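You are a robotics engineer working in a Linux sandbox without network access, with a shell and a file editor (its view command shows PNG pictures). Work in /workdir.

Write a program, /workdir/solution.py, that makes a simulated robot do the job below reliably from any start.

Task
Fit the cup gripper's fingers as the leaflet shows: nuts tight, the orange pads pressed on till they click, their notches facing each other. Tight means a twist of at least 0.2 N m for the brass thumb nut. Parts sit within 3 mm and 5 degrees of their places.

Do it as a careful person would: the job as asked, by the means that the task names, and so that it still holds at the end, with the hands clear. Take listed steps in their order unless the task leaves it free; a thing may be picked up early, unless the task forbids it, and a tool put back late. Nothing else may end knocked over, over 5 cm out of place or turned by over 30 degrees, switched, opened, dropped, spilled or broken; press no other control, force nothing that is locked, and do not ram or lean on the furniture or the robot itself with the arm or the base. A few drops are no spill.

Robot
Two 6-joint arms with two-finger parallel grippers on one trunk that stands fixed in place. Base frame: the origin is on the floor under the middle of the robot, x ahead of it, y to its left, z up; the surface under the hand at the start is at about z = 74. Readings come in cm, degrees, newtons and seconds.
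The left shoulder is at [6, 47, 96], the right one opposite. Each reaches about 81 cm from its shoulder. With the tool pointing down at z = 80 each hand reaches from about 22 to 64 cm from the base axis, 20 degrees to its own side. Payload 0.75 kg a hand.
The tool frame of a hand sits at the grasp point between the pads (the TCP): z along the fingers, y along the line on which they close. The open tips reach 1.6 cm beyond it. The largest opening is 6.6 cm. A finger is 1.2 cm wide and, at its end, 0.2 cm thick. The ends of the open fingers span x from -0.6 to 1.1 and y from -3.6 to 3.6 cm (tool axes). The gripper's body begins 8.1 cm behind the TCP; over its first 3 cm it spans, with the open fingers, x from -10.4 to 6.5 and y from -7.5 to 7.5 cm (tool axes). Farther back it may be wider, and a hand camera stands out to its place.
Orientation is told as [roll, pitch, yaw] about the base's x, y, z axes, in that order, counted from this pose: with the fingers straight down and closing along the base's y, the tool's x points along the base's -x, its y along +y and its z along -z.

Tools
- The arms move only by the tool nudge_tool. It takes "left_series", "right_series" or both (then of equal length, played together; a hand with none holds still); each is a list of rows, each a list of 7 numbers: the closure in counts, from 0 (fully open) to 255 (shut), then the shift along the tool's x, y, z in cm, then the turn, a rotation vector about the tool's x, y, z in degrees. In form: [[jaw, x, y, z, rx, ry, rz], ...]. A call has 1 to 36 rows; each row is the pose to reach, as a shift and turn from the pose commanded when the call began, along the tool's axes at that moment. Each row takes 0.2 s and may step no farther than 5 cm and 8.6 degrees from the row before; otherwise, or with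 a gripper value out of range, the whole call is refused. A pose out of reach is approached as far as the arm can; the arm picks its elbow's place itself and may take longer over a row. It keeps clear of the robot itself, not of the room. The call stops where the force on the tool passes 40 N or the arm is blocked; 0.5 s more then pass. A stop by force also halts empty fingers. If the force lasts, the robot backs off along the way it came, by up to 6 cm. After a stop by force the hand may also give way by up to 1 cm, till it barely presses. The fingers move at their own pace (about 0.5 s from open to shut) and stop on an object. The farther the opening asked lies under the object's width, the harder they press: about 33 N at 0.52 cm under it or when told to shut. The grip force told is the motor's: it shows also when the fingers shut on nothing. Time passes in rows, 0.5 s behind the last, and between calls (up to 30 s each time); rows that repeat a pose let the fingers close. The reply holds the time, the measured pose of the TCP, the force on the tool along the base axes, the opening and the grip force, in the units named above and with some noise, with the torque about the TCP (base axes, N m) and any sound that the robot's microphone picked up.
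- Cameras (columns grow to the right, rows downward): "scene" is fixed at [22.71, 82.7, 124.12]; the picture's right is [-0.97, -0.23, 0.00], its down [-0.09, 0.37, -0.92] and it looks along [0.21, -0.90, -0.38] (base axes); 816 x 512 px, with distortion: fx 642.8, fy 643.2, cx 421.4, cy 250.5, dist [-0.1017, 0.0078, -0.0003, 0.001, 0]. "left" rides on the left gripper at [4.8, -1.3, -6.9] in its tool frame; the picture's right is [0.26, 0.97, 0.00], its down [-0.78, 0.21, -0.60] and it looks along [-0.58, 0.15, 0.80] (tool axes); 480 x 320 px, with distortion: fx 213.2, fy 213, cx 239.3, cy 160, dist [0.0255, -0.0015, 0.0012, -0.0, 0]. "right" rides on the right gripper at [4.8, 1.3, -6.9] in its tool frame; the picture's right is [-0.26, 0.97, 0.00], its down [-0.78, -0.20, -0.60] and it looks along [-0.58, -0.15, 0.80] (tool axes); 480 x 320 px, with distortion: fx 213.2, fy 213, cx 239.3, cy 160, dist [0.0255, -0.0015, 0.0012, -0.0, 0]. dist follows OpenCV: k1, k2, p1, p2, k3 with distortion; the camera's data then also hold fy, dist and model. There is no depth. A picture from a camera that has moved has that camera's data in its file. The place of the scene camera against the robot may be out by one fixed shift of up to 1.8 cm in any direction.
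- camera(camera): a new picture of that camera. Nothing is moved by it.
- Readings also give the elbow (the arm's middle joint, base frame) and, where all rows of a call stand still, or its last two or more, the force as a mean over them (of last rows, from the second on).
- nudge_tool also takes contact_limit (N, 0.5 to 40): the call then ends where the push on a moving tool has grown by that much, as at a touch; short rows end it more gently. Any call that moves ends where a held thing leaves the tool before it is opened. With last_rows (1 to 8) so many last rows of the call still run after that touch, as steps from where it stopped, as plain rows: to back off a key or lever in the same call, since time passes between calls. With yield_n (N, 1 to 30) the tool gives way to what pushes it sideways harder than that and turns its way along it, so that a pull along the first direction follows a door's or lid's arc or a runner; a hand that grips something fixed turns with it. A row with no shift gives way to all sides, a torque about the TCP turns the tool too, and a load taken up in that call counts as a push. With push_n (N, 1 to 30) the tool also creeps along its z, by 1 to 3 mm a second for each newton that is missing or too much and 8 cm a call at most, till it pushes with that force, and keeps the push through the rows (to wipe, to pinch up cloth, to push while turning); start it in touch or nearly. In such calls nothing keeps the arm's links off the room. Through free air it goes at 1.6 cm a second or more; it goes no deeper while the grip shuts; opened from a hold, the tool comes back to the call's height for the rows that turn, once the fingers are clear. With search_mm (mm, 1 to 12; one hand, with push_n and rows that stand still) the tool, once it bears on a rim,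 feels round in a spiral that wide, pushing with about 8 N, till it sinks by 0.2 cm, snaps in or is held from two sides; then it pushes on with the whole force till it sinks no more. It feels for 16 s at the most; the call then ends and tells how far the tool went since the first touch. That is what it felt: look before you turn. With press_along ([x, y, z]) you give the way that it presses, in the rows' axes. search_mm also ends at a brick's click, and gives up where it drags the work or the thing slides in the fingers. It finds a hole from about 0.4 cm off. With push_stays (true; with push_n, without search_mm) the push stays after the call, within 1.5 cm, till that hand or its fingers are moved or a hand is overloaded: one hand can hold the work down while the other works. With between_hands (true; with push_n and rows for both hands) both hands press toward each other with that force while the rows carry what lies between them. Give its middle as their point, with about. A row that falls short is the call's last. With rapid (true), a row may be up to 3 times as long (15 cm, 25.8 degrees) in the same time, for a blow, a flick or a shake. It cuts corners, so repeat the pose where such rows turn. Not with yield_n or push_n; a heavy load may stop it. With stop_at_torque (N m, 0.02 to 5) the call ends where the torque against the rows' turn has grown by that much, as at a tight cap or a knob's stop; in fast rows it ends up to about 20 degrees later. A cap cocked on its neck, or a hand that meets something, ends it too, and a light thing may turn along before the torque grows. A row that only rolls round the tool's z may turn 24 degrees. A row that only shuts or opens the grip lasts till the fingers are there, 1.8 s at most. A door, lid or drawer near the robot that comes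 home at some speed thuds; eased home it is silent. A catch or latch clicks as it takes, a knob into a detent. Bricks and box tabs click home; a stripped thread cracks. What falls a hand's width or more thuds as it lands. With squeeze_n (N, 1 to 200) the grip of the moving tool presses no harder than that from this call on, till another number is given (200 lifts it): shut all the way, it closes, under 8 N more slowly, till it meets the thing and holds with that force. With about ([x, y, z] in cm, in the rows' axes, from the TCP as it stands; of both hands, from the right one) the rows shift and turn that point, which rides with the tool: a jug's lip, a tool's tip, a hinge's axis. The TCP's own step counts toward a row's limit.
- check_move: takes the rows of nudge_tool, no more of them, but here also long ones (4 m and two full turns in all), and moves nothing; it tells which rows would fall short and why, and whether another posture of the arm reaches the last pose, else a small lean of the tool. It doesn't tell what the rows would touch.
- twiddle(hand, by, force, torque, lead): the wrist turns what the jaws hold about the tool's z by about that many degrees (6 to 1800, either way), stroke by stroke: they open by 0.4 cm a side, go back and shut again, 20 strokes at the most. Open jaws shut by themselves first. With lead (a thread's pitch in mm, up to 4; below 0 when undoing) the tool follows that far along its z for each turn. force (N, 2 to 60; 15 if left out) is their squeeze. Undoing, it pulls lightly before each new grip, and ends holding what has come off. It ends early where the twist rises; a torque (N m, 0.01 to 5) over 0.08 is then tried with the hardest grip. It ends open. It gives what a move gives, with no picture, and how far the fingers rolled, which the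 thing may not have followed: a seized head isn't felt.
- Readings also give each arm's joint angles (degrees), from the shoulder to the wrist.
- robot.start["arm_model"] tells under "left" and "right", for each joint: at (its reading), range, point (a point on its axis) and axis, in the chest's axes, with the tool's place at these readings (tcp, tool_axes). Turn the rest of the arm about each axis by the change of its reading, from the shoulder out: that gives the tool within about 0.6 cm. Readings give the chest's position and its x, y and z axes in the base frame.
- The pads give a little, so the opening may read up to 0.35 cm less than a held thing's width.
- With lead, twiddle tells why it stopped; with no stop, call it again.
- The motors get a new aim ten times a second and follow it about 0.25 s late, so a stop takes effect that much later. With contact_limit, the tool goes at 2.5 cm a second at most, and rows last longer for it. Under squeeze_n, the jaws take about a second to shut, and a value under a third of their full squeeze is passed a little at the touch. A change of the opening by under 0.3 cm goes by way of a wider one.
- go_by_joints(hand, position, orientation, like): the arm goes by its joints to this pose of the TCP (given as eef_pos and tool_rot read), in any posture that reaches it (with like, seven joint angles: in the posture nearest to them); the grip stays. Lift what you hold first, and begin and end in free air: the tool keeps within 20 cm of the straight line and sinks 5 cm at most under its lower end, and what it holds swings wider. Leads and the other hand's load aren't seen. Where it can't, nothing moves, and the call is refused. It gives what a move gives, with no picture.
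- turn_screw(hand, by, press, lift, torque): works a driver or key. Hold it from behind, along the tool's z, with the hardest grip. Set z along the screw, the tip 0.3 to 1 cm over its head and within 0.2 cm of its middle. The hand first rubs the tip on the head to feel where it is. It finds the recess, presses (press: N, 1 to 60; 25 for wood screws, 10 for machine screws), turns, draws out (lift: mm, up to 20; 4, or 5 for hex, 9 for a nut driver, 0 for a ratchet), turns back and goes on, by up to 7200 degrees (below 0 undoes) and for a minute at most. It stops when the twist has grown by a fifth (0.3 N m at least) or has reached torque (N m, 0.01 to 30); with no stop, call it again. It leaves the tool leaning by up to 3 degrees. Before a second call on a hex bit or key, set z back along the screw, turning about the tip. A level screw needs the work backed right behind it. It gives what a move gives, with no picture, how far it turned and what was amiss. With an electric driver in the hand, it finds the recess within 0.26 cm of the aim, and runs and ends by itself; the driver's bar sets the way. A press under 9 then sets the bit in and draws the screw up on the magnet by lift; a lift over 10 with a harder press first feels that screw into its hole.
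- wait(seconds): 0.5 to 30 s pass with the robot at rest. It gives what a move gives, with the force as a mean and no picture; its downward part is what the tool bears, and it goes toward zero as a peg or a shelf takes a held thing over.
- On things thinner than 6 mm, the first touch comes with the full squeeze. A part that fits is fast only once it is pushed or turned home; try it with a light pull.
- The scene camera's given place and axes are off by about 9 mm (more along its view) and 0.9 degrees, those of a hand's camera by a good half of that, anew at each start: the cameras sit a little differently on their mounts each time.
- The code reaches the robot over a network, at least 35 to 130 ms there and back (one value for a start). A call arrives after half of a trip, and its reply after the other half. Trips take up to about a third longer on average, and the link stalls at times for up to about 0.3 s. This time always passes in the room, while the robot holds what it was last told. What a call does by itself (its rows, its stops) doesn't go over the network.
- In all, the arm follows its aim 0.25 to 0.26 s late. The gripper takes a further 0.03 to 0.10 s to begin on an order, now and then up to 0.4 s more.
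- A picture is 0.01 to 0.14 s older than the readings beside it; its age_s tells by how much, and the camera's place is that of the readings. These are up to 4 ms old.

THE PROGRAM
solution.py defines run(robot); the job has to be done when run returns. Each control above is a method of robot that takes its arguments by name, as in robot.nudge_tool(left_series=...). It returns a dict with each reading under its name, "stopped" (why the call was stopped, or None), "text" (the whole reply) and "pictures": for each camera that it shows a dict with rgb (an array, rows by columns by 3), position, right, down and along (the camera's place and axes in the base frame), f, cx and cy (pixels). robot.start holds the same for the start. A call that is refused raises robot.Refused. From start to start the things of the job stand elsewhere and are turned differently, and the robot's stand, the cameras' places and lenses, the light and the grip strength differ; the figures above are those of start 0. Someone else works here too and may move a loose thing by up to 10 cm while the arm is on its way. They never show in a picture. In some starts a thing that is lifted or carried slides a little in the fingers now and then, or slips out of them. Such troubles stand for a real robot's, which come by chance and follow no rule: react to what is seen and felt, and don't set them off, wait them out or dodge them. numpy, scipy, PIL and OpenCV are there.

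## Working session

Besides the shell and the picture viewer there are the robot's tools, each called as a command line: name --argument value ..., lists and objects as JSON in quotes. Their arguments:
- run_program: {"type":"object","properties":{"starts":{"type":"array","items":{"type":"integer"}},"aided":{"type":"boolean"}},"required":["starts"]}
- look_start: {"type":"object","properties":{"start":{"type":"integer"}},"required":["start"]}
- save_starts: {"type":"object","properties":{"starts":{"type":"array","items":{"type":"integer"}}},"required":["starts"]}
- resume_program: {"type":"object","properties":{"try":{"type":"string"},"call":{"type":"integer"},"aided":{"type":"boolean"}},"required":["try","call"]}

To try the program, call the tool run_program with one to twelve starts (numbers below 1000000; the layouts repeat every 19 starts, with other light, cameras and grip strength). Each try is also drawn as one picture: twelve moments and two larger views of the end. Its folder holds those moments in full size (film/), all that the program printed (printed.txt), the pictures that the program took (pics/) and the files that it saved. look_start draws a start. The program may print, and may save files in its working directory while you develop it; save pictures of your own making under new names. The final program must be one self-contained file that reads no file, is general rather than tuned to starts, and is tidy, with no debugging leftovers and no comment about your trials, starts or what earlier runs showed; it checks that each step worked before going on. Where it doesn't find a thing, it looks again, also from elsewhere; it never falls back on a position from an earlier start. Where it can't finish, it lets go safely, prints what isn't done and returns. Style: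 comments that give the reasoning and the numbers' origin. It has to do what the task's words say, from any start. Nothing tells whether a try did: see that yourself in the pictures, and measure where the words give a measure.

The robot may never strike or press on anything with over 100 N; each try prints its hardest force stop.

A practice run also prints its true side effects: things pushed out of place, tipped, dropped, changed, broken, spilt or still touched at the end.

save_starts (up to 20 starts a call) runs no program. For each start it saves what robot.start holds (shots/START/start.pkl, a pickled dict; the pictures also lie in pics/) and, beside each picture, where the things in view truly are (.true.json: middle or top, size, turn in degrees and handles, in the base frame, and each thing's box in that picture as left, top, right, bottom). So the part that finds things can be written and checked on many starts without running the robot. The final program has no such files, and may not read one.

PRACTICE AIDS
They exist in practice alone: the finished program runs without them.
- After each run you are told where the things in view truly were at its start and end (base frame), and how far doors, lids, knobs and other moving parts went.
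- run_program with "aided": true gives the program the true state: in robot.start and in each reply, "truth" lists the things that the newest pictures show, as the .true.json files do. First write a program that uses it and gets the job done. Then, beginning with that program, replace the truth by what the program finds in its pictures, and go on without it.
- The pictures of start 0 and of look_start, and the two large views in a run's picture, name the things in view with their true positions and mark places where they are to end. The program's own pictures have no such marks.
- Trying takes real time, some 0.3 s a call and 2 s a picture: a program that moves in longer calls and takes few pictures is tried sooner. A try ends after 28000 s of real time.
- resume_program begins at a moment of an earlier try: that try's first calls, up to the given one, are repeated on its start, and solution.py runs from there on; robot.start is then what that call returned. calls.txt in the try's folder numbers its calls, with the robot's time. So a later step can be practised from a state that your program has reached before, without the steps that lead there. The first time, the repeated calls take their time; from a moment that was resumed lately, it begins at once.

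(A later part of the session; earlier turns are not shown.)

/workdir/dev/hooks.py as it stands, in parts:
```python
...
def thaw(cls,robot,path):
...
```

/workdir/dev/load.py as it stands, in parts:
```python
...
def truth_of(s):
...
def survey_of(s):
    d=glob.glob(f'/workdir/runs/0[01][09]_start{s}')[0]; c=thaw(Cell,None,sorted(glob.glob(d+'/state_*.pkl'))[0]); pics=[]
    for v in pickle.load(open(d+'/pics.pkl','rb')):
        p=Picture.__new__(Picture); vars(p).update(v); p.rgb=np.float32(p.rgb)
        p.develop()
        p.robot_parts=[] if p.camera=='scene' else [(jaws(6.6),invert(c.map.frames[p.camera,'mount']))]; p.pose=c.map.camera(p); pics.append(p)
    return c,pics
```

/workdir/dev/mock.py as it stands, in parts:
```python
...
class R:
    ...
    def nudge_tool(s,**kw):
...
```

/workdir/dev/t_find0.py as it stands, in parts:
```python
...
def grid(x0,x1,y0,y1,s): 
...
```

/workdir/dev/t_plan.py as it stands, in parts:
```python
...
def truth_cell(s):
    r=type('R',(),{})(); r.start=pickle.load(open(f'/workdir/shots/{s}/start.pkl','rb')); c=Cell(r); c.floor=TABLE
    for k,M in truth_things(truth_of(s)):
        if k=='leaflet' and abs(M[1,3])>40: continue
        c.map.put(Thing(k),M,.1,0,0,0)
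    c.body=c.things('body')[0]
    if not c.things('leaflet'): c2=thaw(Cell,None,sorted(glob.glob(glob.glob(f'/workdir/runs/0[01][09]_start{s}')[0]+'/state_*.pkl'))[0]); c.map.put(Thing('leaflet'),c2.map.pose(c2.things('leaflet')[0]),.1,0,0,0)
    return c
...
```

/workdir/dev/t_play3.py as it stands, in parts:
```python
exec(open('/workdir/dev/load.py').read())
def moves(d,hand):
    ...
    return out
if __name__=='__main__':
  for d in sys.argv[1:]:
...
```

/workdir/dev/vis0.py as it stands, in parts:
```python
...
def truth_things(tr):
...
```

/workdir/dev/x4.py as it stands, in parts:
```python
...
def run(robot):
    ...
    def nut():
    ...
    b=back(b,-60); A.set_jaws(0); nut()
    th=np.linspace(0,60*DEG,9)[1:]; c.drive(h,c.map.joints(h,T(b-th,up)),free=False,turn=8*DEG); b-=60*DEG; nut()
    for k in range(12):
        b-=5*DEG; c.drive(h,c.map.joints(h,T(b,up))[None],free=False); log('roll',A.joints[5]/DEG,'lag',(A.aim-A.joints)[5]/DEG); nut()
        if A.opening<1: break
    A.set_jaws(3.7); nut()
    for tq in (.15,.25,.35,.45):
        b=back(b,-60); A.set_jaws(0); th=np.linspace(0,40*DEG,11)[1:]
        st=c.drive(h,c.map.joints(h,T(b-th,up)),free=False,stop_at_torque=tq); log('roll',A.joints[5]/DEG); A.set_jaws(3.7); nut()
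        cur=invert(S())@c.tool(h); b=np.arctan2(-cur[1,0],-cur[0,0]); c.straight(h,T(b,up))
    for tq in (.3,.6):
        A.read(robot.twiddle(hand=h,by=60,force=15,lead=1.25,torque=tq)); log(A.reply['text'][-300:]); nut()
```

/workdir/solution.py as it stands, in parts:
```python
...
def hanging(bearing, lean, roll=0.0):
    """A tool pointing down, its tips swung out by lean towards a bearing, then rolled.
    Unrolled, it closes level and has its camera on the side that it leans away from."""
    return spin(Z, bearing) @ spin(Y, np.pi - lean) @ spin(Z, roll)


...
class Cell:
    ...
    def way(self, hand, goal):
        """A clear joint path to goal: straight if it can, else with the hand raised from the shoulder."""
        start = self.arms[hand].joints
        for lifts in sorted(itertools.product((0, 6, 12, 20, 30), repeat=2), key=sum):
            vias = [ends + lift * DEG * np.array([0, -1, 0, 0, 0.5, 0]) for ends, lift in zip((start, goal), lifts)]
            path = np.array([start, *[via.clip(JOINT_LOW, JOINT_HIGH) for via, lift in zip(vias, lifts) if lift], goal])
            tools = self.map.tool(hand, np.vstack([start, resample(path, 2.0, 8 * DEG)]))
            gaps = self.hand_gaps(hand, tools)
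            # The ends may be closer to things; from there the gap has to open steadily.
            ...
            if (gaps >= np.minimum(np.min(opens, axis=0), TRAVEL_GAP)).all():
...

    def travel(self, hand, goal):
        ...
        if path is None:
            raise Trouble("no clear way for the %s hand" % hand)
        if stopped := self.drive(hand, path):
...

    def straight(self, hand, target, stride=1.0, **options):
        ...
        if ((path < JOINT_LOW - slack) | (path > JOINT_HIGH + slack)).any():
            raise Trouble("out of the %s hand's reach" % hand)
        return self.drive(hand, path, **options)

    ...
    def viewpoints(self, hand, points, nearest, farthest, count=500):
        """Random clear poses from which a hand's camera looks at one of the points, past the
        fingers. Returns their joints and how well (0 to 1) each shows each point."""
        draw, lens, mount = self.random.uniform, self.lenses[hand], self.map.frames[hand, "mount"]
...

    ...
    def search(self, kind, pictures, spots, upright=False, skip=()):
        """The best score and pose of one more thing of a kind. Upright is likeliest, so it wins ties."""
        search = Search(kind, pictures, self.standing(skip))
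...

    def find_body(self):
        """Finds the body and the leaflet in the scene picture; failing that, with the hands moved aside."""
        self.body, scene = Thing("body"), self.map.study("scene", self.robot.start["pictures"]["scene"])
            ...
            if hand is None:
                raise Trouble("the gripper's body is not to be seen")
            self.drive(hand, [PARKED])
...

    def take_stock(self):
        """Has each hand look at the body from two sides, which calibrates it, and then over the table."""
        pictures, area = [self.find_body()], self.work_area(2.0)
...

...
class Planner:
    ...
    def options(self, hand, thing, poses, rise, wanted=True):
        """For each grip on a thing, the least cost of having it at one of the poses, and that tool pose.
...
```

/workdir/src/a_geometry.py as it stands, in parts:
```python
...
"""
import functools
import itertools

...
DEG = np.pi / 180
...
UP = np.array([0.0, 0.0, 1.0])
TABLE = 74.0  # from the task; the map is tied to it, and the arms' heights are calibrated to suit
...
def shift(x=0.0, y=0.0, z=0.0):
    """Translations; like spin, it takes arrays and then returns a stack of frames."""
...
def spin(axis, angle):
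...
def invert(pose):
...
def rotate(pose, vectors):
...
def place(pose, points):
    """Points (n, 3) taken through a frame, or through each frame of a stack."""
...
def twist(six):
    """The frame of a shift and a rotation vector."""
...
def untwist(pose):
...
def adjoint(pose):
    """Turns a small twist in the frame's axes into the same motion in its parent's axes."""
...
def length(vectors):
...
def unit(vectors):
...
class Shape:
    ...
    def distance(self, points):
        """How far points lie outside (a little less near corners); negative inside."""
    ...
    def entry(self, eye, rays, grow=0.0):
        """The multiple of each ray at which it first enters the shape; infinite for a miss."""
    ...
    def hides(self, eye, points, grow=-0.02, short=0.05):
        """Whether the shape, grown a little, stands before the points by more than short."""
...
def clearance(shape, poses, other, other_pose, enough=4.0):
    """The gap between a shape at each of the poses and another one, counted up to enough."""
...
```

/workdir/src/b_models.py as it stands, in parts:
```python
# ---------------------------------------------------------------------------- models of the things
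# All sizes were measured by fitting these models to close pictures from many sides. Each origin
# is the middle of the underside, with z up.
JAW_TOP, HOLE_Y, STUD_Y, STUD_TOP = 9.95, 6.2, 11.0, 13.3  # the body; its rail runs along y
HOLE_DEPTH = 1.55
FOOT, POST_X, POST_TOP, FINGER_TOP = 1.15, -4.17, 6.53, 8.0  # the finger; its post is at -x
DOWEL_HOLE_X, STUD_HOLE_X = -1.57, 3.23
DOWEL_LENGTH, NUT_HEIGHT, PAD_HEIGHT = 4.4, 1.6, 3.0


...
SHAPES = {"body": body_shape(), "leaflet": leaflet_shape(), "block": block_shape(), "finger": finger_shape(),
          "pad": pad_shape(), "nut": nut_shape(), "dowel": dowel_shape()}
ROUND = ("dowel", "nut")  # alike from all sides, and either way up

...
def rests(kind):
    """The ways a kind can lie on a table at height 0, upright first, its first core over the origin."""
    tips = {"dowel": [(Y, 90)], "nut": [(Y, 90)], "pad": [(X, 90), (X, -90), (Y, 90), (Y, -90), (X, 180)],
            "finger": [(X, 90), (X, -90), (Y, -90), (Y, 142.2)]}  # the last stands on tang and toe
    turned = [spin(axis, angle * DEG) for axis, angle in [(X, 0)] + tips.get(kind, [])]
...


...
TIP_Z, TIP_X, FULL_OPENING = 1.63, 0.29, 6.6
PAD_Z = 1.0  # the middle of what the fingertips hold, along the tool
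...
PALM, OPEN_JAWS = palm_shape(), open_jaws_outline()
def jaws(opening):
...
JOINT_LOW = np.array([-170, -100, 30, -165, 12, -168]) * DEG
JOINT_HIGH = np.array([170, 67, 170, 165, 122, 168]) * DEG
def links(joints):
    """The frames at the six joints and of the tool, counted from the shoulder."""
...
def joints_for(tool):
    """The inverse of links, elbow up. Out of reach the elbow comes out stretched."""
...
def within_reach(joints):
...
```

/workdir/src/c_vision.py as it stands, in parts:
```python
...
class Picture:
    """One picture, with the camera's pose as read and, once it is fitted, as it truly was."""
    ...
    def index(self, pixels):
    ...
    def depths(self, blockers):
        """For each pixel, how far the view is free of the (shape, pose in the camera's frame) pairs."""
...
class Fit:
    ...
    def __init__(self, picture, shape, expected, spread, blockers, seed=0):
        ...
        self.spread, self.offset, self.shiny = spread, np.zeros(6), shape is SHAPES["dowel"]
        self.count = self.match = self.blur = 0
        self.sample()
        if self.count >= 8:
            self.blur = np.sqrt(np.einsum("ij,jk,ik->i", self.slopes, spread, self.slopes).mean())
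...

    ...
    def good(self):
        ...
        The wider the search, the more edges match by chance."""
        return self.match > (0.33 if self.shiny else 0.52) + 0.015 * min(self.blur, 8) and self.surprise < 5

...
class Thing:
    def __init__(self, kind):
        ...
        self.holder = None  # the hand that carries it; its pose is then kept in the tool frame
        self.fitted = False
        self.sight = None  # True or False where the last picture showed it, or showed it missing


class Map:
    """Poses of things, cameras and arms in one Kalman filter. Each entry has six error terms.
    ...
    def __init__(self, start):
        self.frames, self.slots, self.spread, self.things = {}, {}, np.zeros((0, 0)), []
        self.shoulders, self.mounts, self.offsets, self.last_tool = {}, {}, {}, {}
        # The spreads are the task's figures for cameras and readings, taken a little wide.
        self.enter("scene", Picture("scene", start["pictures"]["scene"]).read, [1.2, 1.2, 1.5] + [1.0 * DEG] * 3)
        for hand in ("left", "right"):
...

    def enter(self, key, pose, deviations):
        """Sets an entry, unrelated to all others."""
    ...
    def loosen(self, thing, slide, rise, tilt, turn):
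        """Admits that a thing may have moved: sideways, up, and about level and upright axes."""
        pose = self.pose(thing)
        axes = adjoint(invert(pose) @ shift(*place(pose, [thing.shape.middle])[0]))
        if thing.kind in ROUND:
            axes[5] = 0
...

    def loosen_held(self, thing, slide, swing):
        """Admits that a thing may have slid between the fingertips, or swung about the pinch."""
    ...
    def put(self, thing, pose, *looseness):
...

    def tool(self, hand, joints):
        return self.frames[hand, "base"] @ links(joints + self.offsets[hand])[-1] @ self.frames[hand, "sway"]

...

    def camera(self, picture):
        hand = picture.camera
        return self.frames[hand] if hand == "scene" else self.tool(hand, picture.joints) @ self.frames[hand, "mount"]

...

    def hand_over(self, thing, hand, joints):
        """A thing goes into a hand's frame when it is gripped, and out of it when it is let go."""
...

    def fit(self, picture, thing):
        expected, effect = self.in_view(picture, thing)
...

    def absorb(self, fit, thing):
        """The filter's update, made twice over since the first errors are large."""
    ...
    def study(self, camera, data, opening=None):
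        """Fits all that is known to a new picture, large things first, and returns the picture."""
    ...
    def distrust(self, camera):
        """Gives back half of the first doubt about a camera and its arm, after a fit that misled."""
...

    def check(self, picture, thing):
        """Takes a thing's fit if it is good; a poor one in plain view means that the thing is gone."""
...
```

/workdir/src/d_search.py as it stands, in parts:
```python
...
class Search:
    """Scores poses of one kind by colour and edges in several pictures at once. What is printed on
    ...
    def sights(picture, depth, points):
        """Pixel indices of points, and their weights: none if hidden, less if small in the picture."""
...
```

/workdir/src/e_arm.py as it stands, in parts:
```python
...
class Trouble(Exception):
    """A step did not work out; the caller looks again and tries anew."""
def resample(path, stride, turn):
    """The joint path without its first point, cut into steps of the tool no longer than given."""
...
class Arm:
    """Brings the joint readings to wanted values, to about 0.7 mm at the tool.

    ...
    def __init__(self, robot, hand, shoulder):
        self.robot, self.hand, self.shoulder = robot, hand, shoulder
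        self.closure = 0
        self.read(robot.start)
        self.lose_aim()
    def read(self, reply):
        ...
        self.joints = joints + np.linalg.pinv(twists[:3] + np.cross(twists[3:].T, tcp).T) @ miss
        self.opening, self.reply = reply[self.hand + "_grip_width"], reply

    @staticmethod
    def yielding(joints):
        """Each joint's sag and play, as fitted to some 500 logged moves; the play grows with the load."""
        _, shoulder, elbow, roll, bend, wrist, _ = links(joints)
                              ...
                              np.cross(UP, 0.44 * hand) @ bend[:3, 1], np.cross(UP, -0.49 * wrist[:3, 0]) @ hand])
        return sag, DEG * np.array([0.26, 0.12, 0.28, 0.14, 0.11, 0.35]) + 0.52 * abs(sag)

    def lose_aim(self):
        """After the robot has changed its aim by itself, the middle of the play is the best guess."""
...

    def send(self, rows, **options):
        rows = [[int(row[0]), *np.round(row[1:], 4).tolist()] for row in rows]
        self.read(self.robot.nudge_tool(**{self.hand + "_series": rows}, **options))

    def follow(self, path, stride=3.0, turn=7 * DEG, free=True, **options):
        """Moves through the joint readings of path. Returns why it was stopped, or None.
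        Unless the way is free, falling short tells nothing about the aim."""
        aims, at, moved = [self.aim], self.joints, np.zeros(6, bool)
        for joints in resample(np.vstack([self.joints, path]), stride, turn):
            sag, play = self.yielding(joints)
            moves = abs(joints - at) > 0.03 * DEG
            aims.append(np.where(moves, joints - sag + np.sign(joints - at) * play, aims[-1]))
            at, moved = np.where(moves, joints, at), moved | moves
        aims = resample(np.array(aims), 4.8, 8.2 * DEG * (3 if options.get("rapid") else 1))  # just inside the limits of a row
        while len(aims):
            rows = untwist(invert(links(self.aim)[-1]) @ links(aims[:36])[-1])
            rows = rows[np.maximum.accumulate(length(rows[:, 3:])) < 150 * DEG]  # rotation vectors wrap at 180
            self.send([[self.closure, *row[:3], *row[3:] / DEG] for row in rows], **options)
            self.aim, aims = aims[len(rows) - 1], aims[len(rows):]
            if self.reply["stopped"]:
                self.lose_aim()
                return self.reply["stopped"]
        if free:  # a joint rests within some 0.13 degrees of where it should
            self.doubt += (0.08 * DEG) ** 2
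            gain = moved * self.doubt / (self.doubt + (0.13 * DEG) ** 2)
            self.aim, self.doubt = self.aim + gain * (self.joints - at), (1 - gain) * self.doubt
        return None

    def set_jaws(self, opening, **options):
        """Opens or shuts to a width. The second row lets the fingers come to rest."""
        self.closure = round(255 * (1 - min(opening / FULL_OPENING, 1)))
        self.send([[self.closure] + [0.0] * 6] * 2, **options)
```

```bash
cd /workdir; python3 - <<'EOF'
def sub(f,a,b):
    s=open(f).read(); assert s.count(a)==1,(f,a,s.count(a)); open(f,'w').write(s.replace(a,b))
def cut(f,a,b,new):
    s=open(f).read(); i=s.index(a); j=s.index(b,i) if b else len(s); open(f,'w').write(s[:i]+new+s[j:])
sub('src/a_geometry.py','import functools\n','import collections\nimport functools\n')
f='src/b_models.py'
sub(f,'DOWEL_LENGTH, NUT_HEIGHT, PAD_HEIGHT = 4.4, 1.6, 3.0','DOWEL_LENGTH, NUT_HEIGHT, PAD_HEIGHT = 4.4, 1.6, 3.0\nSOCKET_X = 0.4  # in the pad\'s underside, behind its middle')
sub(f,'ROUND = ("dowel", "nut")  # alike from all sides, and either way up','ROUND = ("dowel", "nut")  # alike from all sides')
sub(f,'''"nut": [(Y, 90)], "pad": [(X, 90), (X, -90), (Y, 90), (Y, -90), (X, 180)],
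''','''"nut": [(Y, 90), (X, 180)], "pad": [(X, 90), (X, -90), (Y, 90), (Y, -90), (X, 180)],
''')
f='src/c_vision.py'
sub(f,'''        self.fitted = False
''','''        self.side = None  # the side of the body on which it has been fitted
''')
sub(f,'''        self.shoulders, self.mounts, self.offsets, self.last_tool = {}, {}, {}, {}
''','''        self.shoulders, self.mounts, self.offsets, self.last_tool = {}, {}, {}, {}
        self.target = None  # the thing that is being fetched or carried
''')
sub(f,'''        axes = adjoint(invert(pose) @ shift(*place(pose, [thing.shape.middle])[0]))
''','''        axes = adjoint(invert(pose) @ shift(*self.middle(thing)))
''')
sub(f,'''    def tool(self, hand, joints):
''','''    def put_in_hand(self, thing, hand, pose, *looseness):
        thing.holder = hand
        self.enter(thing, pose, np.zeros(6))
        self.loosen_held(thing, *looseness)

    def tool(self, hand, joints):
''')
sub(f,'''    def camera(self, picture):
''','''    def middle(self, thing):
        return place(self.pose(thing), [thing.shape.middle])[0]

    def camera(self, picture):
''')
cut(f,'    def hand_over(','    def fit(self, picture, thing)','')
cut(f,'    def check(self, picture, thing)',None,'''    def second_thoughts(self, fit, thing):
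        """A thing mostly stays as it was, which tells more than one picture can. So a slip in the
        fingers or a push on the table is only admitted where it fits clearly better."""
        for slide, swing in ((0.5, 1 * DEG), (0.6, 15 * DEG)):
            if fit.count < 8 or fit.match > fit.least + 0.27:
                break
            before = self.spread.copy()
            if thing.holder:
                self.loosen_held(thing, slide, swing)
            else:
                self.loosen(thing, slide, 0, 0, swing)
            wider = self.fit(fit.picture, thing)
            if wider.good and wider.match > fit.match + 0.13:
                fit = wider
            else:
                self.spread = before
        return fit

    def check(self, picture, thing):
        """Takes a thing's fit if it is good; a poor one in plain view means that the thing is gone."""
        thing.sight = None
        if thing.holder not in (None, picture.camera):
            return
        fit = self.fit(picture, thing)
        if thing.kind == "body" and fit.count > 100 and not fit.good:  # it is bolted down: the fault is ours
            self.distrust(picture.camera)
            fit = self.fit(picture, thing)
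        if thing is self.target:
            fit = self.second_thoughts(fit, thing)
        if fit.count < 8 or fit.blur > fit.count / 3 and not thing.holder:
            return  # too little shows to be told from its surroundings
        if fit.good:
            self.absorb(fit, thing)
            thing.sight = True
            if thing.kind == "leaflet":  # its print is full of false edges, so it must not sway the calibration
                self.loosen(thing, 0.7, 0.1, 0.2 * DEG, 1 * DEG)
        elif fit.count > 20 and fit.match < 0.75 * fit.least:
            thing.sight = False
''')
sub(f,'''        self.count = self.match = self.blur = 0
''','''        self.count = self.match = self.blur = 0
        self.least = 0.33 if self.shiny else 0.52
''')
sub(f,'self.match > (0.33 if self.shiny else 0.52) + 0.015','self.match > self.least + 0.015')

f='src/e_arm.py'
sub(f,'''        self.closure = 0
''','''        self.closure, self.sounds = 0, ""
''')
sub(f,'''        self.opening, self.reply = reply[self.hand + "_grip_width"], reply
''','''        self.opening, self.stopped = reply[self.hand + "_grip_width"], reply.get("stopped")
        self.sounds += str(reply.get("heard", ""))
''')
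sub(f,"to about 0.7 mm at the tool","to about 1 mm at the tool")
sub(f,'as fitted to some 500 logged moves; the play grows with the load."""','as identified for this type of arm; the play grows with the load."""')
sub(f,"DEG * np.array([0.26, 0.12, 0.28, 0.14, 0.11, 0.35]) + 0.52 * abs(sag)","DEG * np.array([0.22, 0.11, 0.24, 0.09, 0.09, 0.28]) + 0.46 * abs(sag)")
cut(f,'    def send(self',None,'''    def send(self, rows, **options):
        rows = [[self.closure, *np.r_[row[:3], row[3:] / DEG].round(4).tolist()] for row in rows]
        try:
            self.read(self.robot.nudge_tool(**{self.hand + "_series": rows}, **options))
        except self.robot.Refused as refusal:
            raise Trouble("a move was refused: %s" % refusal) from None
        if self.stopped:
            self.lose_aim()

    def steer(self, aims, **options):
        """Takes the aim through the given ones, in rows just inside their limits."""
        aims = resample(np.vstack([self.aim, aims]), 4.8, 8.2 * DEG * (3 if options.get("rapid") else 1))
        self.stopped = None
        while len(aims) and not self.stopped:
            rows = untwist(invert(links(self.aim)[-1]) @ links(aims[:36])[-1])
            rows = rows[np.maximum.accumulate(length(rows[:, 3:])) < 155 * DEG]  # rotation vectors wrap at 180
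            self.aim, aims = aims[len(rows) - 1], aims[len(rows):]
            self.send(rows, **options)

    def follow(self, path, stride=3.0, turn=7 * DEG, free=True, **options):
        """Moves through the joint readings of path. Unless the way is free, falling short tells
        nothing about the aim."""
        aims, at, moved = [self.aim], self.joints, np.zeros(6, bool)
        for joints in resample(np.vstack([self.joints, path]), stride, turn):
            sag, play = self.yielding(joints)
            moves = abs(joints - at) > 0.03 * DEG
            aims.append(np.where(moves, joints - sag + np.sign(joints - at) * play, aims[-1]))
            at, moved = np.where(moves, joints, at), moved | moves
        self.steer(aims[1:], **options)
        if free and not self.stopped:  # a joint rests within some 0.13 degrees of where it should
            self.doubt += (0.08 * DEG) ** 2
            gain = moved * self.doubt / (self.doubt + (0.13 * DEG) ** 2)
            self.aim, self.doubt = self.aim + gain * (self.joints - at), (1 - gain) * self.doubt

    def relax(self):
        """Stops pressing, so that the hand doesn't spring forward when it lets go."""
        self.steer(self.joints - self.yielding(self.joints)[0])

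    def set_jaws(self, opening):
        """Opens or shuts to a width. The second row lets the fingers come to rest."""
        self.closure = round(255 * (1 - min(opening / FULL_OPENING, 1)))
        self.send(np.zeros((2, 6)))


''')
EOF
cat > src/f_cell.py <<'EOF'
# --------------------------------------------------------- the work cell: safe moves and looking

HANDS = ("left", "right")
STOCK = {"block": 1, "finger": 2, "pad": 2, "nut": 2, "dowel": 2}  # the easiest to find come first
TRAVEL_GAP = 3.0  # fast rows cut corners by a centimetre or so


def hanging(bearing, lean, roll=0.0):
    """A tool pointing down, its tips swung out by lean towards a bearing, then rolled.
    Unrolled, it closes level and has its camera on the side that it leans away from."""
    return spin(Z, bearing) @ spin(Y, np.pi - lean) @ spin(Z, roll)


# High up before its own shoulder, a hand is out of the other's way.
PARKED = joints_for(shift(31, 0, 19) @ hanging(0, 30 * DEG))


def table_grid(x0, x1, y0, y1, step):
    spots = np.mgrid[x0:x1:step, y0:y1:step].reshape(2, -1).T
    return np.c_[spots, np.full(len(spots), TABLE)]


class Cell:
    def __init__(self, robot):
        self.robot, self.map = robot, Map(robot.start)
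        self.arms = {hand: Arm(robot, hand, self.map.shoulders[hand]) for hand in HANDS}
        self.random = np.random.default_rng(0)
        self.lenses = {hand: Picture(hand, robot.start["pictures"][hand]) for hand in HANDS}
        self.body = Thing("body")
        self.last_seen = {}  # for a kind of which one has gone missing, where it was

    # ---- where things are

    def tool(self, hand):
        return self.map.tool(hand, self.arms[hand].joints)

    def things(self, kind):
        return [thing for thing in self.map.things if thing.kind == kind]

    def missing(self):
        return [kind for kind, count in STOCK.items() for _ in range(count - len(self.things(kind)))]

    def forget(self, thing):
        self.last_seen[thing.kind] = self.map.middle(thing)
        self.map.things.remove(thing)

    def held(self, hand):
        return next((thing for thing in self.map.things if thing.holder == hand), None)

    def standing(self, skip=()):
        return [(thing.shape, self.map.pose(thing)) for thing in self.map.things if not thing.holder and thing not in skip]

    def gaps(self, shape, poses, skip=(), floor=TABLE):
        """How clear a shape is of the floor and of everything on the table, at each of the poses."""
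        gaps = [clearance(shape, poses, other, where) for other, where in self.standing(skip)]
        return np.min([*gaps, place(poses, np.vstack(shape.corners))[..., 2].min(1) - floor], axis=0)

    def hand_gaps(self, hand, tools):
        """How clear a travelling hand and its load are at each of the tool poses, of the other hand
        too. It keeps above the small parts, which may get moved, and above all while one is missing."""
        floor = TABLE + (FINGER_TOP - 1 if self.missing() else 2)
        shapes = [(PALM, np.eye(4)), (jaws(self.arms[hand].opening), np.eye(4))]
        if load := self.held(hand):
            shapes.append((load.shape, self.map.frames[load]))
        gaps = [self.gaps(shape, tools @ pose, floor=floor) for shape, pose in shapes]
        return np.min([*gaps, clearance(PALM, tools, PALM, self.tool(HANDS[hand == "left"]), 10.0) - 6], axis=0)

    # ---- moving

    def drive(self, hand, path, **options):
        """Follows a joint path. Returns True if a torque limit ended it; any other stop is trouble."""
        arm = self.arms[hand]
        arm.follow(path, **options)
        self.map.moved(hand, arm.joints)
        if arm.stopped and "torque grew" not in arm.stopped:
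            raise Trouble(arm.stopped)
        return bool(arm.stopped)

    def way(self, hand, goal):
        """A clear joint path to goal: straight if it can, else with the hand raised from the shoulder."""
        start = self.arms[hand].joints
        for lifts in sorted(itertools.product((0, 6, 12, 20, 30), repeat=2), key=sum):
            vias = [ends + lift * DEG * np.array([0, -1, 0, 0, 0.5, 0]) for ends, lift in zip((start, goal), lifts)]
            path = np.array([start, *[via.clip(JOINT_LOW, JOINT_HIGH) for via, lift in zip(vias, lifts) if lift], goal])
            tools = self.map.tool(hand, np.vstack([start, resample(path, 2.0, 8 * DEG)]))
            gaps = self.hand_gaps(hand, tools)
            # The ends may be closer to things; from there the gap has to open steadily.
            opens = [gaps[end] - 0.2 + 0.15 * length(tools[:, :3, 3] - tools[end, :3, 3]) for end in (0, -1)]
            if (gaps >= np.minimum(np.min(opens, axis=0), TRAVEL_GAP)).all():
                return path[1:]
        return None

    def travel(self, hand, goal):
        path = self.way(hand, goal)
        if path is None:
            raise Trouble("no clear way for the %s hand" % hand)
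        self.drive(hand, path)

    def go(self, hand, tool):
        self.park(HANDS[hand == "left"])
        self.travel(hand, self.map.joints(hand, tool))

    def trace(self, hand, tools, **options):
        """Moves the tool through poses, using up the margin of reach that the plans leave."""
        path, slack = self.map.joints(hand, tools), np.array([3, 2, 10, 5, 6, 6]) * DEG
        if ((path < JOINT_LOW - slack) | (path > JOINT_HIGH + slack)).any():
            raise Trouble("out of the %s hand's reach" % hand)
        return self.drive(hand, path, **options)

    def straight(self, hand, target, stride=1.0, **options):
        start = self.tool(hand)
        way = untwist(invert(start) @ target)
        count = int(max(length(way[:3]) / stride, length(way[3:]) / (6 * DEG))) + 1
        self.trace(hand, start @ twist(np.outer(np.arange(1, count + 1) / count, way)), **options)

    def park(self, hand):
        if abs(self.arms[hand].joints - PARKED).max() > 5 * DEG:
            self.travel(hand, PARKED)

    # ---- looking

    def look(self, camera):
        reply = self.robot.camera(camera=camera)
        if camera == "scene":
            return self.map.study(camera, reply["pictures"][camera])
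        self.arms[camera].sounds += str(reply.get("heard", ""))
        return self.map.study(camera, reply["pictures"][camera], self.arms[camera].opening)

    def viewpoints(self, hand, points, nearest, farthest, count=500):
        """Random clear poses from which a hand's camera looks at one of the points, past the
        fingers. Returns their joints and how well (0 to 1) each shows each point."""
        draw, lens, mount = self.random.uniform, self.lenses[hand], self.map.frames[hand, "mount"]
        bearing = draw(-np.pi, np.pi, count)
        tools = hanging(bearing, draw(0, 35 * DEG, count), draw(-np.pi, np.pi, count))
        rays = unit(np.c_[draw(-0.3, 0.3, count), draw(-0.5, -0.15, count), np.ones(count)])
        aimed = place(mount, rays * draw(nearest, farthest, (count, 1)))
        tools[:, :3, 3] = self.random.choice(points, count) - rotate(tools, aimed[:, None])[:, 0]
        tools = tools[within_reach(self.map.joints(hand, tools))]
        tools = tools[self.hand_gaps(hand, tools) > TRAVEL_GAP] if len(tools) else tools
        depth, shows = lens.depths([(jaws(FULL_OPENING), invert(mount))]), np.zeros((len(tools), len(points)))
        for camera, row in zip(tools @ mount, shows):
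            row[:] = Search.sights(lens, depth, place(invert(camera), points))[1]
            for shape, pose in self.standing():
                if shape.radius > 5:
                    back, seen = invert(pose), np.flatnonzero(row)
                    row[seen] *= ~shape.hides(place(back, camera[None, :3, 3])[0], place(back, points[seen]), short=2.5)
        return self.map.joints(hand, tools), shows

    def survey(self, hand, points, nearest, farthest, most, wanted=None):
        """Yields the pictures that show most of what is still wanted of the points, which lessens."""
        wanted = np.ones(len(points)) if wanted is None else wanted
        joints, shows = self.viewpoints(hand, points, nearest, farthest)
        spots, arm = self.map.tool(hand, joints)[:, :3, 3], self.arms[hand]
        while most and len(joints):
            gains = shows @ wanted / (1 + 0.15 * abs(joints - arm.joints).max(1))
            best = gains.argmax()
            if gains[best] < 0.02 * len(points):
                return
            if self.way(hand, joints[best]) is not None:
                self.go(hand, self.map.tool(hand, joints[best]))
                if arm.closure:
                    arm.set_jaws(FULL_OPENING)
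                yield self.look(hand)
                wanted *= 1 - 0.6 * shows[best]
                most -= 1
            shows[length(spots - spots[best]) < nearest / 4] = 0  # the next one from elsewhere

    def nearest_first(self, point):
        return sorted(HANDS, key=lambda hand: length(self.map.shoulders[hand][:3, 3] - point))

    def confirm(self, thing):
        """Whether a close look from any of several sides shows a thing where the map has it."""
        middle = self.map.middle(thing)
        views = (view for hand in self.nearest_first(middle) for view in self.survey(hand, middle[None], 15, 24, 3))
        return any(thing.sight for _ in itertools.islice(views, 3))

    def search(self, kind, pictures, spots, upright=False, skip=()):
        """The best score and pose of one more thing of a kind. Upright is likeliest, so it wins ties."""
        for picture in pictures:
            picture.pose = self.map.camera(picture)
        search = Search(kind, pictures, self.standing(skip))
        turns = np.arange(-30, 31, 5) if kind == "leaflet" else np.arange(0, 360, 10)  # the leaflet faces the robot
        found = [search.best(spots, rest, turns * DEG) for rest in rests(kind)[:1 if upright else None]]
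        return max(((score * (0.9 if i else 1), pose) for i, (score, pose) in enumerate(found)), key=lambda pair: pair[0])

    def add(self, kind, pictures, spots, upright=False):
        """Enters the best find on the map. Right ones score 0.4 or more, and dowels from 0.14 up."""
        score, pose = self.search(kind, pictures, spots, upright)
        if score < (0.09 if kind == "dowel" else 0.22):
            return None
        thing = Thing(kind)
        self.map.put(thing, pose, 0.3, 0.05, 0.5 * DEG, 4 * DEG)
        return thing

    def find_body(self):
        """Finds the body and the leaflet in the scene picture; failing that, with the hands moved aside."""
        scene = self.map.study("scene", self.robot.start["pictures"]["scene"])
        for hand in (*HANDS, None):
            _, pose = self.search("body", [scene], table_grid(28, 72, -32, 32, 1.0), upright=True, skip=[self.body])
            if pose is not None:
                self.map.put(self.body, pose, 4.0, 0.0, 0.0, 5 * DEG)
                self.map.check(scene, self.body)
            if self.body.sight:
                break
            if hand is None:
                raise Trouble("the gripper's body is not to be seen")
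            self.drive(hand, [PARKED])
            scene = self.look("scene")
        x, y, _ = self.map.middle(self.body)
        _, pose = self.search("leaflet", [scene], table_grid(x + 5, x + 30, y - 22, y + 22, 1.0), upright=True)
        self.map.put(Thing("leaflet"), pose, 2.0, 0.1, 0.3 * DEG, 3 * DEG)
        return scene

    def work_area(self, step, spread=36):
        """Spots on the table round the body, and on the body itself, that an arm can reach."""
        x, y, _ = self.map.middle(self.body)
        spots, sky = table_grid(x - 30, x + 22, y - spread, y + spread, step), np.array([x, y, 2000.0])
        for thing in self.map.things:
            back = invert(self.map.pose(thing))
            if thing.kind == "leaflet":
                spots = spots[thing.shape.distance(place(back, spots + 0.6 * UP)) > 0.3]
            elif thing is self.body or thing.kind == "finger" and thing.side:
                way = thing.shape.entry(place(back, [sky])[0], rotate(back, spots - sky))
                spots = sky + np.minimum(way, 1)[:, None] * (spots - sky)
        return spots[np.min([length(spots - shoulder[:3, 3]) for shoulder in self.map.shoulders.values()], axis=0) < 79]

    def take_stock(self):
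        """Has each hand look at the body from two sides, which calibrates it, and then over the table."""
        pictures, area = [self.find_body()], self.work_area(2.0)
        area = area[area[:, 2] < TABLE + 1]
        wanted = np.ones(len(area))
        for hand in HANDS:
            jaw_tops = place(self.map.pose(self.body), [(x, y, JAW_TOP) for x in (-2, 2) for y in (-12, -6, 0, 6, 12)])
            pictures += self.survey(hand, jaw_tops, 18, 26, 2)
            pictures += self.survey(hand, area, 24, 34, 6, wanted)
        spots = self.work_area(0.5)
        for kind in self.missing():
            self.add(kind, pictures, spots[spots[:, 2] < TABLE + 1], upright=kind != "dowel")

    def find(self, kind):
        """Looks for a missing thing, however it lies: round where it was, then all over the table."""
        near, pictures = self.last_seen.get(kind, self.map.middle(self.body)), []
        for reach, views in ((14, 4), (100, 6))[kind not in self.last_seen:]:
            area, spots = (grid[length((grid - near)[:, :2]) < reach] for grid in (self.work_area(2, 44), self.work_area(0.5, 44)))
            wanted = np.ones(len(area))
            for hand in self.nearest_first(near) if len(area) else ():
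                pictures += self.survey(hand, area, 20, 32, views, wanted)
            for _ in range(3):
                thing = len(spots) and self.add(kind, pictures, spots)
                if not thing:
                    break
                if self.confirm(thing):
                    return
                spots = spots[length((spots - self.map.middle(thing))[:, :2]) > 3]
                self.map.things.remove(thing)


EOF
cat > src/g_grips.py <<'EOF'
# ------------------------------------------------------------------------------- planning grips

# Where each kind can be pinched: the point, the axis along which the jaws close, the width, and
# how much less deep than usual the fingers reach, which lets them take a lying dowel off the table.
PINCHES = {"dowel": [((0, 0, 3.6), Y, 1.2, 0), ((0, 0, 3.6), Y, 1.2, 0.38)],
           "nut": [((0, 0, 1.1), Y, 2.66, 0)],
           "pad": [((0.3, 0, 1.8), Y, 3.4, 0), ((0.5, 0, 1.5), Z, 3.0, 0)],
           "finger": [((POST_X, 0, 5.3), X, 1.4, 0), ((POST_X, 0, 5.3), Y, 3.2, 0), ((0.8, 0, 0.95), Y, 3.2, 0)]}
AJAR = 1.3  # how much wider than a thing the jaws are opened; the hand may be 0.3 off either way
BACK = 5.0  # from how far back along its own axis the tool comes in

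Grips = collections.namedtuple("Grips", "holds widths points costs")
Move = collections.namedtuple("Move", "cost hand thing twin hold width point station")


@functools.lru_cache(None)
def grips(kind):
    """Tool poses in the thing's frame, from all round each pinch and with the camera on either side.
    The fingers must stay clear of the thing but for their tips."""
    found = []
    for point, axis, width, short in PINCHES[kind]:
        frame = shift(*point) @ {X: spin(Z, np.pi / 2), Y: np.eye(4), Z: spin(X, np.pi / 2)}[axis]
        angles, rolls = np.meshgrid(np.arange(0, 360, 7.5) * DEG, (0, np.pi))
        holds = frame @ spin(Y, angles.ravel()) @ spin(Z, rolls.ravel()) @ shift(-TIP_X, 0, -PAD_Z - short)
        clear = np.minimum(clearance(jaws(width + 1), holds, SHAPES[kind], np.eye(4)) - 0.3,
                           clearance(PALM, holds, SHAPES[kind], np.eye(4)) - 0.8)
        found += [(hold, width, point, 2 * short) for hold in holds[clear > 0]]
    return Grips(*map(np.array, zip(*found)))


def twins(kind, pose):
    """Changes of a thing's frame that come to the same; a round thing's first has its y level."""
    if kind not in ROUND:
        return np.eye(4)[None]
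    turns = spin(Z, np.arctan2(pose[2, 1], pose[2, 0]) + np.arange(0, 360, 15) * DEG)
    lies = kind == "dowel" and pose[2, 2] < 0.5  # then either end will do
    return np.vstack([turns, turns @ shift(z=DOWEL_LENGTH) @ spin(Y, np.pi)]) if lies else turns


class Planner:
    """Finds the cheapest way to bring a part to its seat. A cost of about 1 is a comfortable grip.

    Each arm reaches only some of the table and of the seats, and a grip that suits the one place
    may not suit the other. The part is then set down at a station on the table and gripped anew.
    """

    RELAY = 3.0  # the cost of setting a part down and picking it up again, besides the two poses

    def __init__(self, cell):
        self.cell, self.map = cell, cell.map
        self.caprice = 0.0  # random costs, raised after failures so that another grip gets its turn

    def effort(self, hand, tools):
        """How awkward the tool poses are for an arm and its camera; infinite out of its reach."""
        joints = self.map.joints(hand, tools)
        spare = np.minimum(joints - JOINT_LOW, JOINT_HIGH - joints).min(-1)
        lean = np.arccos(-tools[..., 2, 2].clip(-1, 1))
        view = np.arccos(-(tools @ self.map.frames[hand, "mount"])[..., 2, 2].clip(-1, 1))
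        cost = (np.maximum(1 - spare / (20 * DEG), 0) + (lean / (45 * DEG)) ** 2
                + (np.maximum(view - 45 * DEG, 0) / (30 * DEG)) ** 2 + 0.1 * abs(joints[..., 5]))
        return np.where(spare > 0, cost, np.inf)

    def costs(self, hand, thing, tools, widths, rise, wanted=True, lenient=False):
        """The costs of tool poses, given as a row for each grip. The jaws have to close level, the
        hand has to be clear on its way in, and in reach up to rise above. A plan that is already
        under way is judged leniently."""
        costs, give = np.full(tools.shape[:2], np.inf), 0.2 * lenient
        live = (abs(tools[..., 2, 1]) < 0.12 + give) & (tools[..., 2, 2] < give - 0.4) & np.reshape(wanted, (-1, 1))
        costs[live] = np.maximum(self.effort(hand, tools[live]), self.effort(hand, shift(z=rise - 5 * give) @ tools[live]))
        for width, back in itertools.product(set(widths), (0, BACK + 1)):
            live = np.isfinite(costs) & (widths == width)[:, None]
            if live.any():
                poses = tools[live] @ shift(z=-back)
                tips = self.cell.gaps(jaws(width + AJAR), poses, [thing], TABLE - 0.1)  # they may brush the table
                palm = self.cell.gaps(PALM, poses, [thing])
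                clear = (tips > 0.1 - give) & (palm > 0.6 - give) & np.isfinite(self.effort(hand, poses))
                costs[live] += np.where(clear, np.maximum(0.7 - tips, 0) + np.maximum(2 - palm, 0), np.inf)
        return costs

    def at(self, hand, thing, pose, rise):
        """For each grip, the least cost of having a thing at a pose."""
        holds, widths, _, extra = grips(thing.kind)
        tools = pose @ twins(thing.kind, pose)[None] @ holds[:, None]
        return self.costs(hand, thing, tools, widths, rise).min(1) + extra

    def pick_up(self, hand, thing, onward, stations, askew=False):
        """The best first move with a hand, given what each grip costs from there on, and where it leads.
        Closing jaws square a loose part up, so at a price one that is hard to get at is taken askew."""
        (holds, widths, points, extra), pose = grips(thing.kind), self.map.pose(thing)
        changes, prices = twins(thing.kind, pose)[None].repeat(len(holds), 0), 0
        if askew and thing.kind not in ROUND:
            angles = np.array([0, -12, 12, -24, 24, -34, 34])
            pivots = shift(*place(pose, points).T)[:, None]
            changes, prices = invert(pose) @ pivots @ spin(Z, angles * DEG) @ invert(pivots) @ pose, abs(angles) / 3
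        costs = self.costs(hand, thing, pose @ changes @ holds[:, None], widths, 2.5, np.isfinite(onward)) + prices
        live = np.isfinite(costs) & (prices > 0)
        if live.any():
            costs[live] += np.where(self.cell.gaps(thing.shape, pose @ changes[live], [thing], 0) > 0.1, 0, np.inf)
        costs += (onward + extra + self.caprice * self.cell.random.random(len(holds)))[:, None]
        grip, twin = np.unravel_index(costs.argmin(), costs.shape)
        return Move(costs[grip, twin], hand, thing, changes[grip, twin], holds[grip], widths[grip], points[grip], stations[grip])

    def stations(self, thing):
        """Poses for setting a thing down: on four roomy spots between the robot and the body, turned
        all ways. It only gets laid on another face while it isn't upright."""
        x = self.map.middle(self.cell.body)[0]
        spots, chosen = table_grid(x - 22, x - 9, -22, 22, 1.5), []
        room = np.min([shape.distance(place(invert(pose), spots + UP)) for shape, pose in self.cell.standing([thing])], axis=0)
        merits = np.minimum(room, 9) - 0.15 * abs(spots[:, 1]) - 0.15 * np.maximum(spots[:, 0] - 33, 0)
        for _ in range(4):
            chosen.append(spots[merits.argmax()])
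            merits[length(spots - chosen[-1]) < 6] = -np.inf
        faces = rests(thing.kind)[:1 if self.map.pose(thing)[2, 2] > 0.9 or thing.kind == "dowel" else None]
        poses = np.array([shift(*spot) @ spin(Z, turn * DEG) @ face for spot in chosen for face in faces
                          for turn in ([0] if thing.kind in ROUND and abs(face[2, 2]) > 0.9 else range(0, 360, 30))])
        return poses[self.cell.gaps(thing.shape, poses, [thing], 0) > 1.2]

    def direct(self, thing, finish):
        """The best move straight to a seat; finish holds each hand's costs there."""
        return min((self.pick_up(hand, thing, costs, [None] * len(costs)) for hand, costs in finish.items()),
                   key=lambda move: move.cost)

    def roundabout(self, thing, finish):
        """The first move of the best way by up to three stations, found backwards from the seat."""
        stations = self.stations(thing)
        there = {hand: np.array([self.at(hand, thing, pose, 2.5) for pose in stations]) for hand in HANDS}
        onward = dict(finish)
        leads = {hand: np.full(len(finish[hand]), -1) for hand in HANDS}
        for _ in range(3 if len(stations) else 0):
            values = self.RELAY + np.min([(there[hand] + onward[hand]).min(1) for hand in HANDS], axis=0)
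            for hand in HANDS:
                via = there[hand] + values[:, None]
                leads[hand] = np.where(via.min(0) < onward[hand], via.argmin(0), leads[hand])
                onward[hand] = np.minimum(via.min(0), onward[hand])
        return min((self.pick_up(hand, thing, onward[hand], [stations[i] if i >= 0 else None for i in leads[hand]], True)
                    for hand in HANDS), key=lambda move: move.cost)

    def plan(self, things, seats, rise):
        """The next move and the side that it is for. The parts are shared out between the free seats
        so as to need fewest relays, and the harder seat is served first, while there is most room."""
        finishes = {(thing, side): {hand: self.at(hand, thing, seat, rise) for hand in HANDS}
                    for thing in things for side, seat in seats.items()}
        moves = {pair: self.direct(pair[0], finish) for pair, finish in finishes.items()}
        sides = sorted(seats, key=lambda side: -min(costs.min() for costs in finishes[things[0], side].values()))
        orders = sorted(itertools.permutations(things), key=lambda order: sum(
            min(moves[pair].cost, 3 * self.RELAY) for pair in zip(order, sides)))
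        for pair in itertools.product(orders[0], sides):
            move = moves[pair]
            if move.cost > min(costs.min() for costs in finishes[pair].values()) + self.RELAY + 2:
                move = self.roundabout(pair[0], finishes[pair])
            if np.isfinite(move.cost):
                return move, pair[1]
        raise Trouble("no %s can be brought to its place" % things[0].kind)

    def best_pose(self, thing, poses, rise):
        """The number of the pose that is best for a thing as it truly sits in the hand."""
        tools = poses @ invert(self.map.frames[thing])
        width = np.array([self.cell.arms[thing.holder].opening])
        costs = self.costs(thing.holder, thing, tools[None], width, rise, lenient=True)[0]
        if not np.isfinite(costs.min()):
            raise Trouble("the %s can't be set down as it is held" % thing.kind)
        return costs.argmin()

    def stroke(self, nut, seat):
        """The hand for the longest clockwise turn of a nut, and its tool poses in the seat's frame,
        7.5 degrees apart. It leans as far as it must to reach; leaning makes the whole arm swing."""
        holds, widths, _, _ = grips("nut")
        chosen = (holds[:, 2, 2] < -0.6) & (holds[:, 0, 2] > -0.01)
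        tools = spin(Z, -np.arange(0, 360, 7.5) * DEG)[None] @ holds[chosen, None]
        best = (-np.inf,)
        for hand in HANDS:
            costs = self.costs(hand, nut, seat @ tools, widths[chosen], 1.0)
            for row, fine in zip(tools, np.isfinite(costs)):
                for first in np.flatnonzero(fine & ~np.roll(fine, 1)):
                    count = np.roll(fine, -first).argmin()
                    merit = count * 7.5 * DEG - 1.5 * np.arccos(-row[0, 2, 2].clip(-1, 1))
                    if count >= 8 and merit > best[0]:
                        best = merit, hand, np.roll(row, -first, 0)[1:min(count - 1, 42)]
        if len(best) == 1:
            raise Trouble("no hand has room to turn the nut")
        return best[1:]


EOF
cat > src/h_job.py <<'EOF'
# -------------------------------------------------------------------------------------- the job

STEPS = ("dowel", "finger", "nut", "pad")  # the leaflet's order, for both sides each
SIDES = (1, -1)  # along the body's rail

# Heights of a part over its seat: where it can first touch, below which it can't fall off any more,
# and where it stops sliding. The nut slides down the stud's plain end to the start of the thread.
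Way = collections.namedtuple("Way", "mouth safe end")
WAYS = {"dowel": Way(1.6, 0.8, 0.0), "finger": Way(3.35, 2.0, 0.0), "nut": Way(2.15, 1.25, 0.85), "pad": Way(1.45, 0.6, 0.0)}
PITCH = 0.125  # of the stud's M8 thread
TWIST = 0.3  # N m: half as much again as the task asks, and half of what makes the fingers slip


class Job:
    def __init__(self, robot):
        self.cell = Cell(robot)
        self.map, self.arms, self.planner = self.cell.map, self.cell.arms, Planner(self.cell)
        self.done = []  # (kind, side)
        self.searches = collections.Counter()

    def fitted(self, kind, side):
        return next((thing for thing in self.cell.things(kind) if thing.side == side), None)

    def seat(self, kind, side):
        """A part's place as the leaflet shows it: the fingers' posts and the pads' notches face inwards."""
        if kind == "pad":
            return self.map.pose(self.fitted("finger", side)) @ shift(POST_X - SOCKET_X, 0, POST_TOP)
        finger = self.map.pose(self.cell.body) @ spin(Z, side * np.pi / 2) @ shift(HOLE_Y - DOWEL_HOLE_X, 0, JAW_TOP)
        return finger @ {"dowel": shift(DOWEL_HOLE_X, 0, -HOLE_DEPTH), "finger": np.eye(4), "nut": shift(STUD_HOLE_X, 0, FOOT)}[kind]

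    def offset(self, thing, pose):
        """How far a thing is beside a pose, how far above it, and how far it is turned from it."""
        way = untwist(invert(pose) @ self.map.pose(thing))
        tilt = np.arccos(min(pose[:3, 2] @ self.map.pose(thing)[:3, 2], 1))
        return length(way[:2]), way[2], tilt if thing.kind in ROUND else length(way[3:])

    # ---- picking up

    def sight(self, hand, thing):
        """Makes sure that a thing is where the map has it, if need be from elsewhere."""
        self.cell.look(hand)
        if not thing.sight and not self.cell.confirm(thing):
            self.cell.forget(thing)
            raise Trouble("the %s is not where it was" % thing.kind)

    def watch(self, hand, thing):
        """Looks again on the way in: someone may have moved the thing, or one beside it."""
        self.cell.look(hand)
        gone = [other for other in self.map.things if other.kind in STOCK and not other.side and other.sight is False
                and length(self.map.middle(other) - self.map.middle(thing)) < 14]
        if gone:
            self.retreat(hand)
            for other in gone:
                if not self.cell.confirm(other):
                    self.cell.forget(other)
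            raise Trouble("something may have been moved")

    def pick(self, move):
        cell, hand, thing, arm = self.cell, move.hand, move.thing, self.arms[move.hand]

        def aim(back):
            return self.map.pose(thing) @ move.twin @ move.hold @ shift(z=-back)

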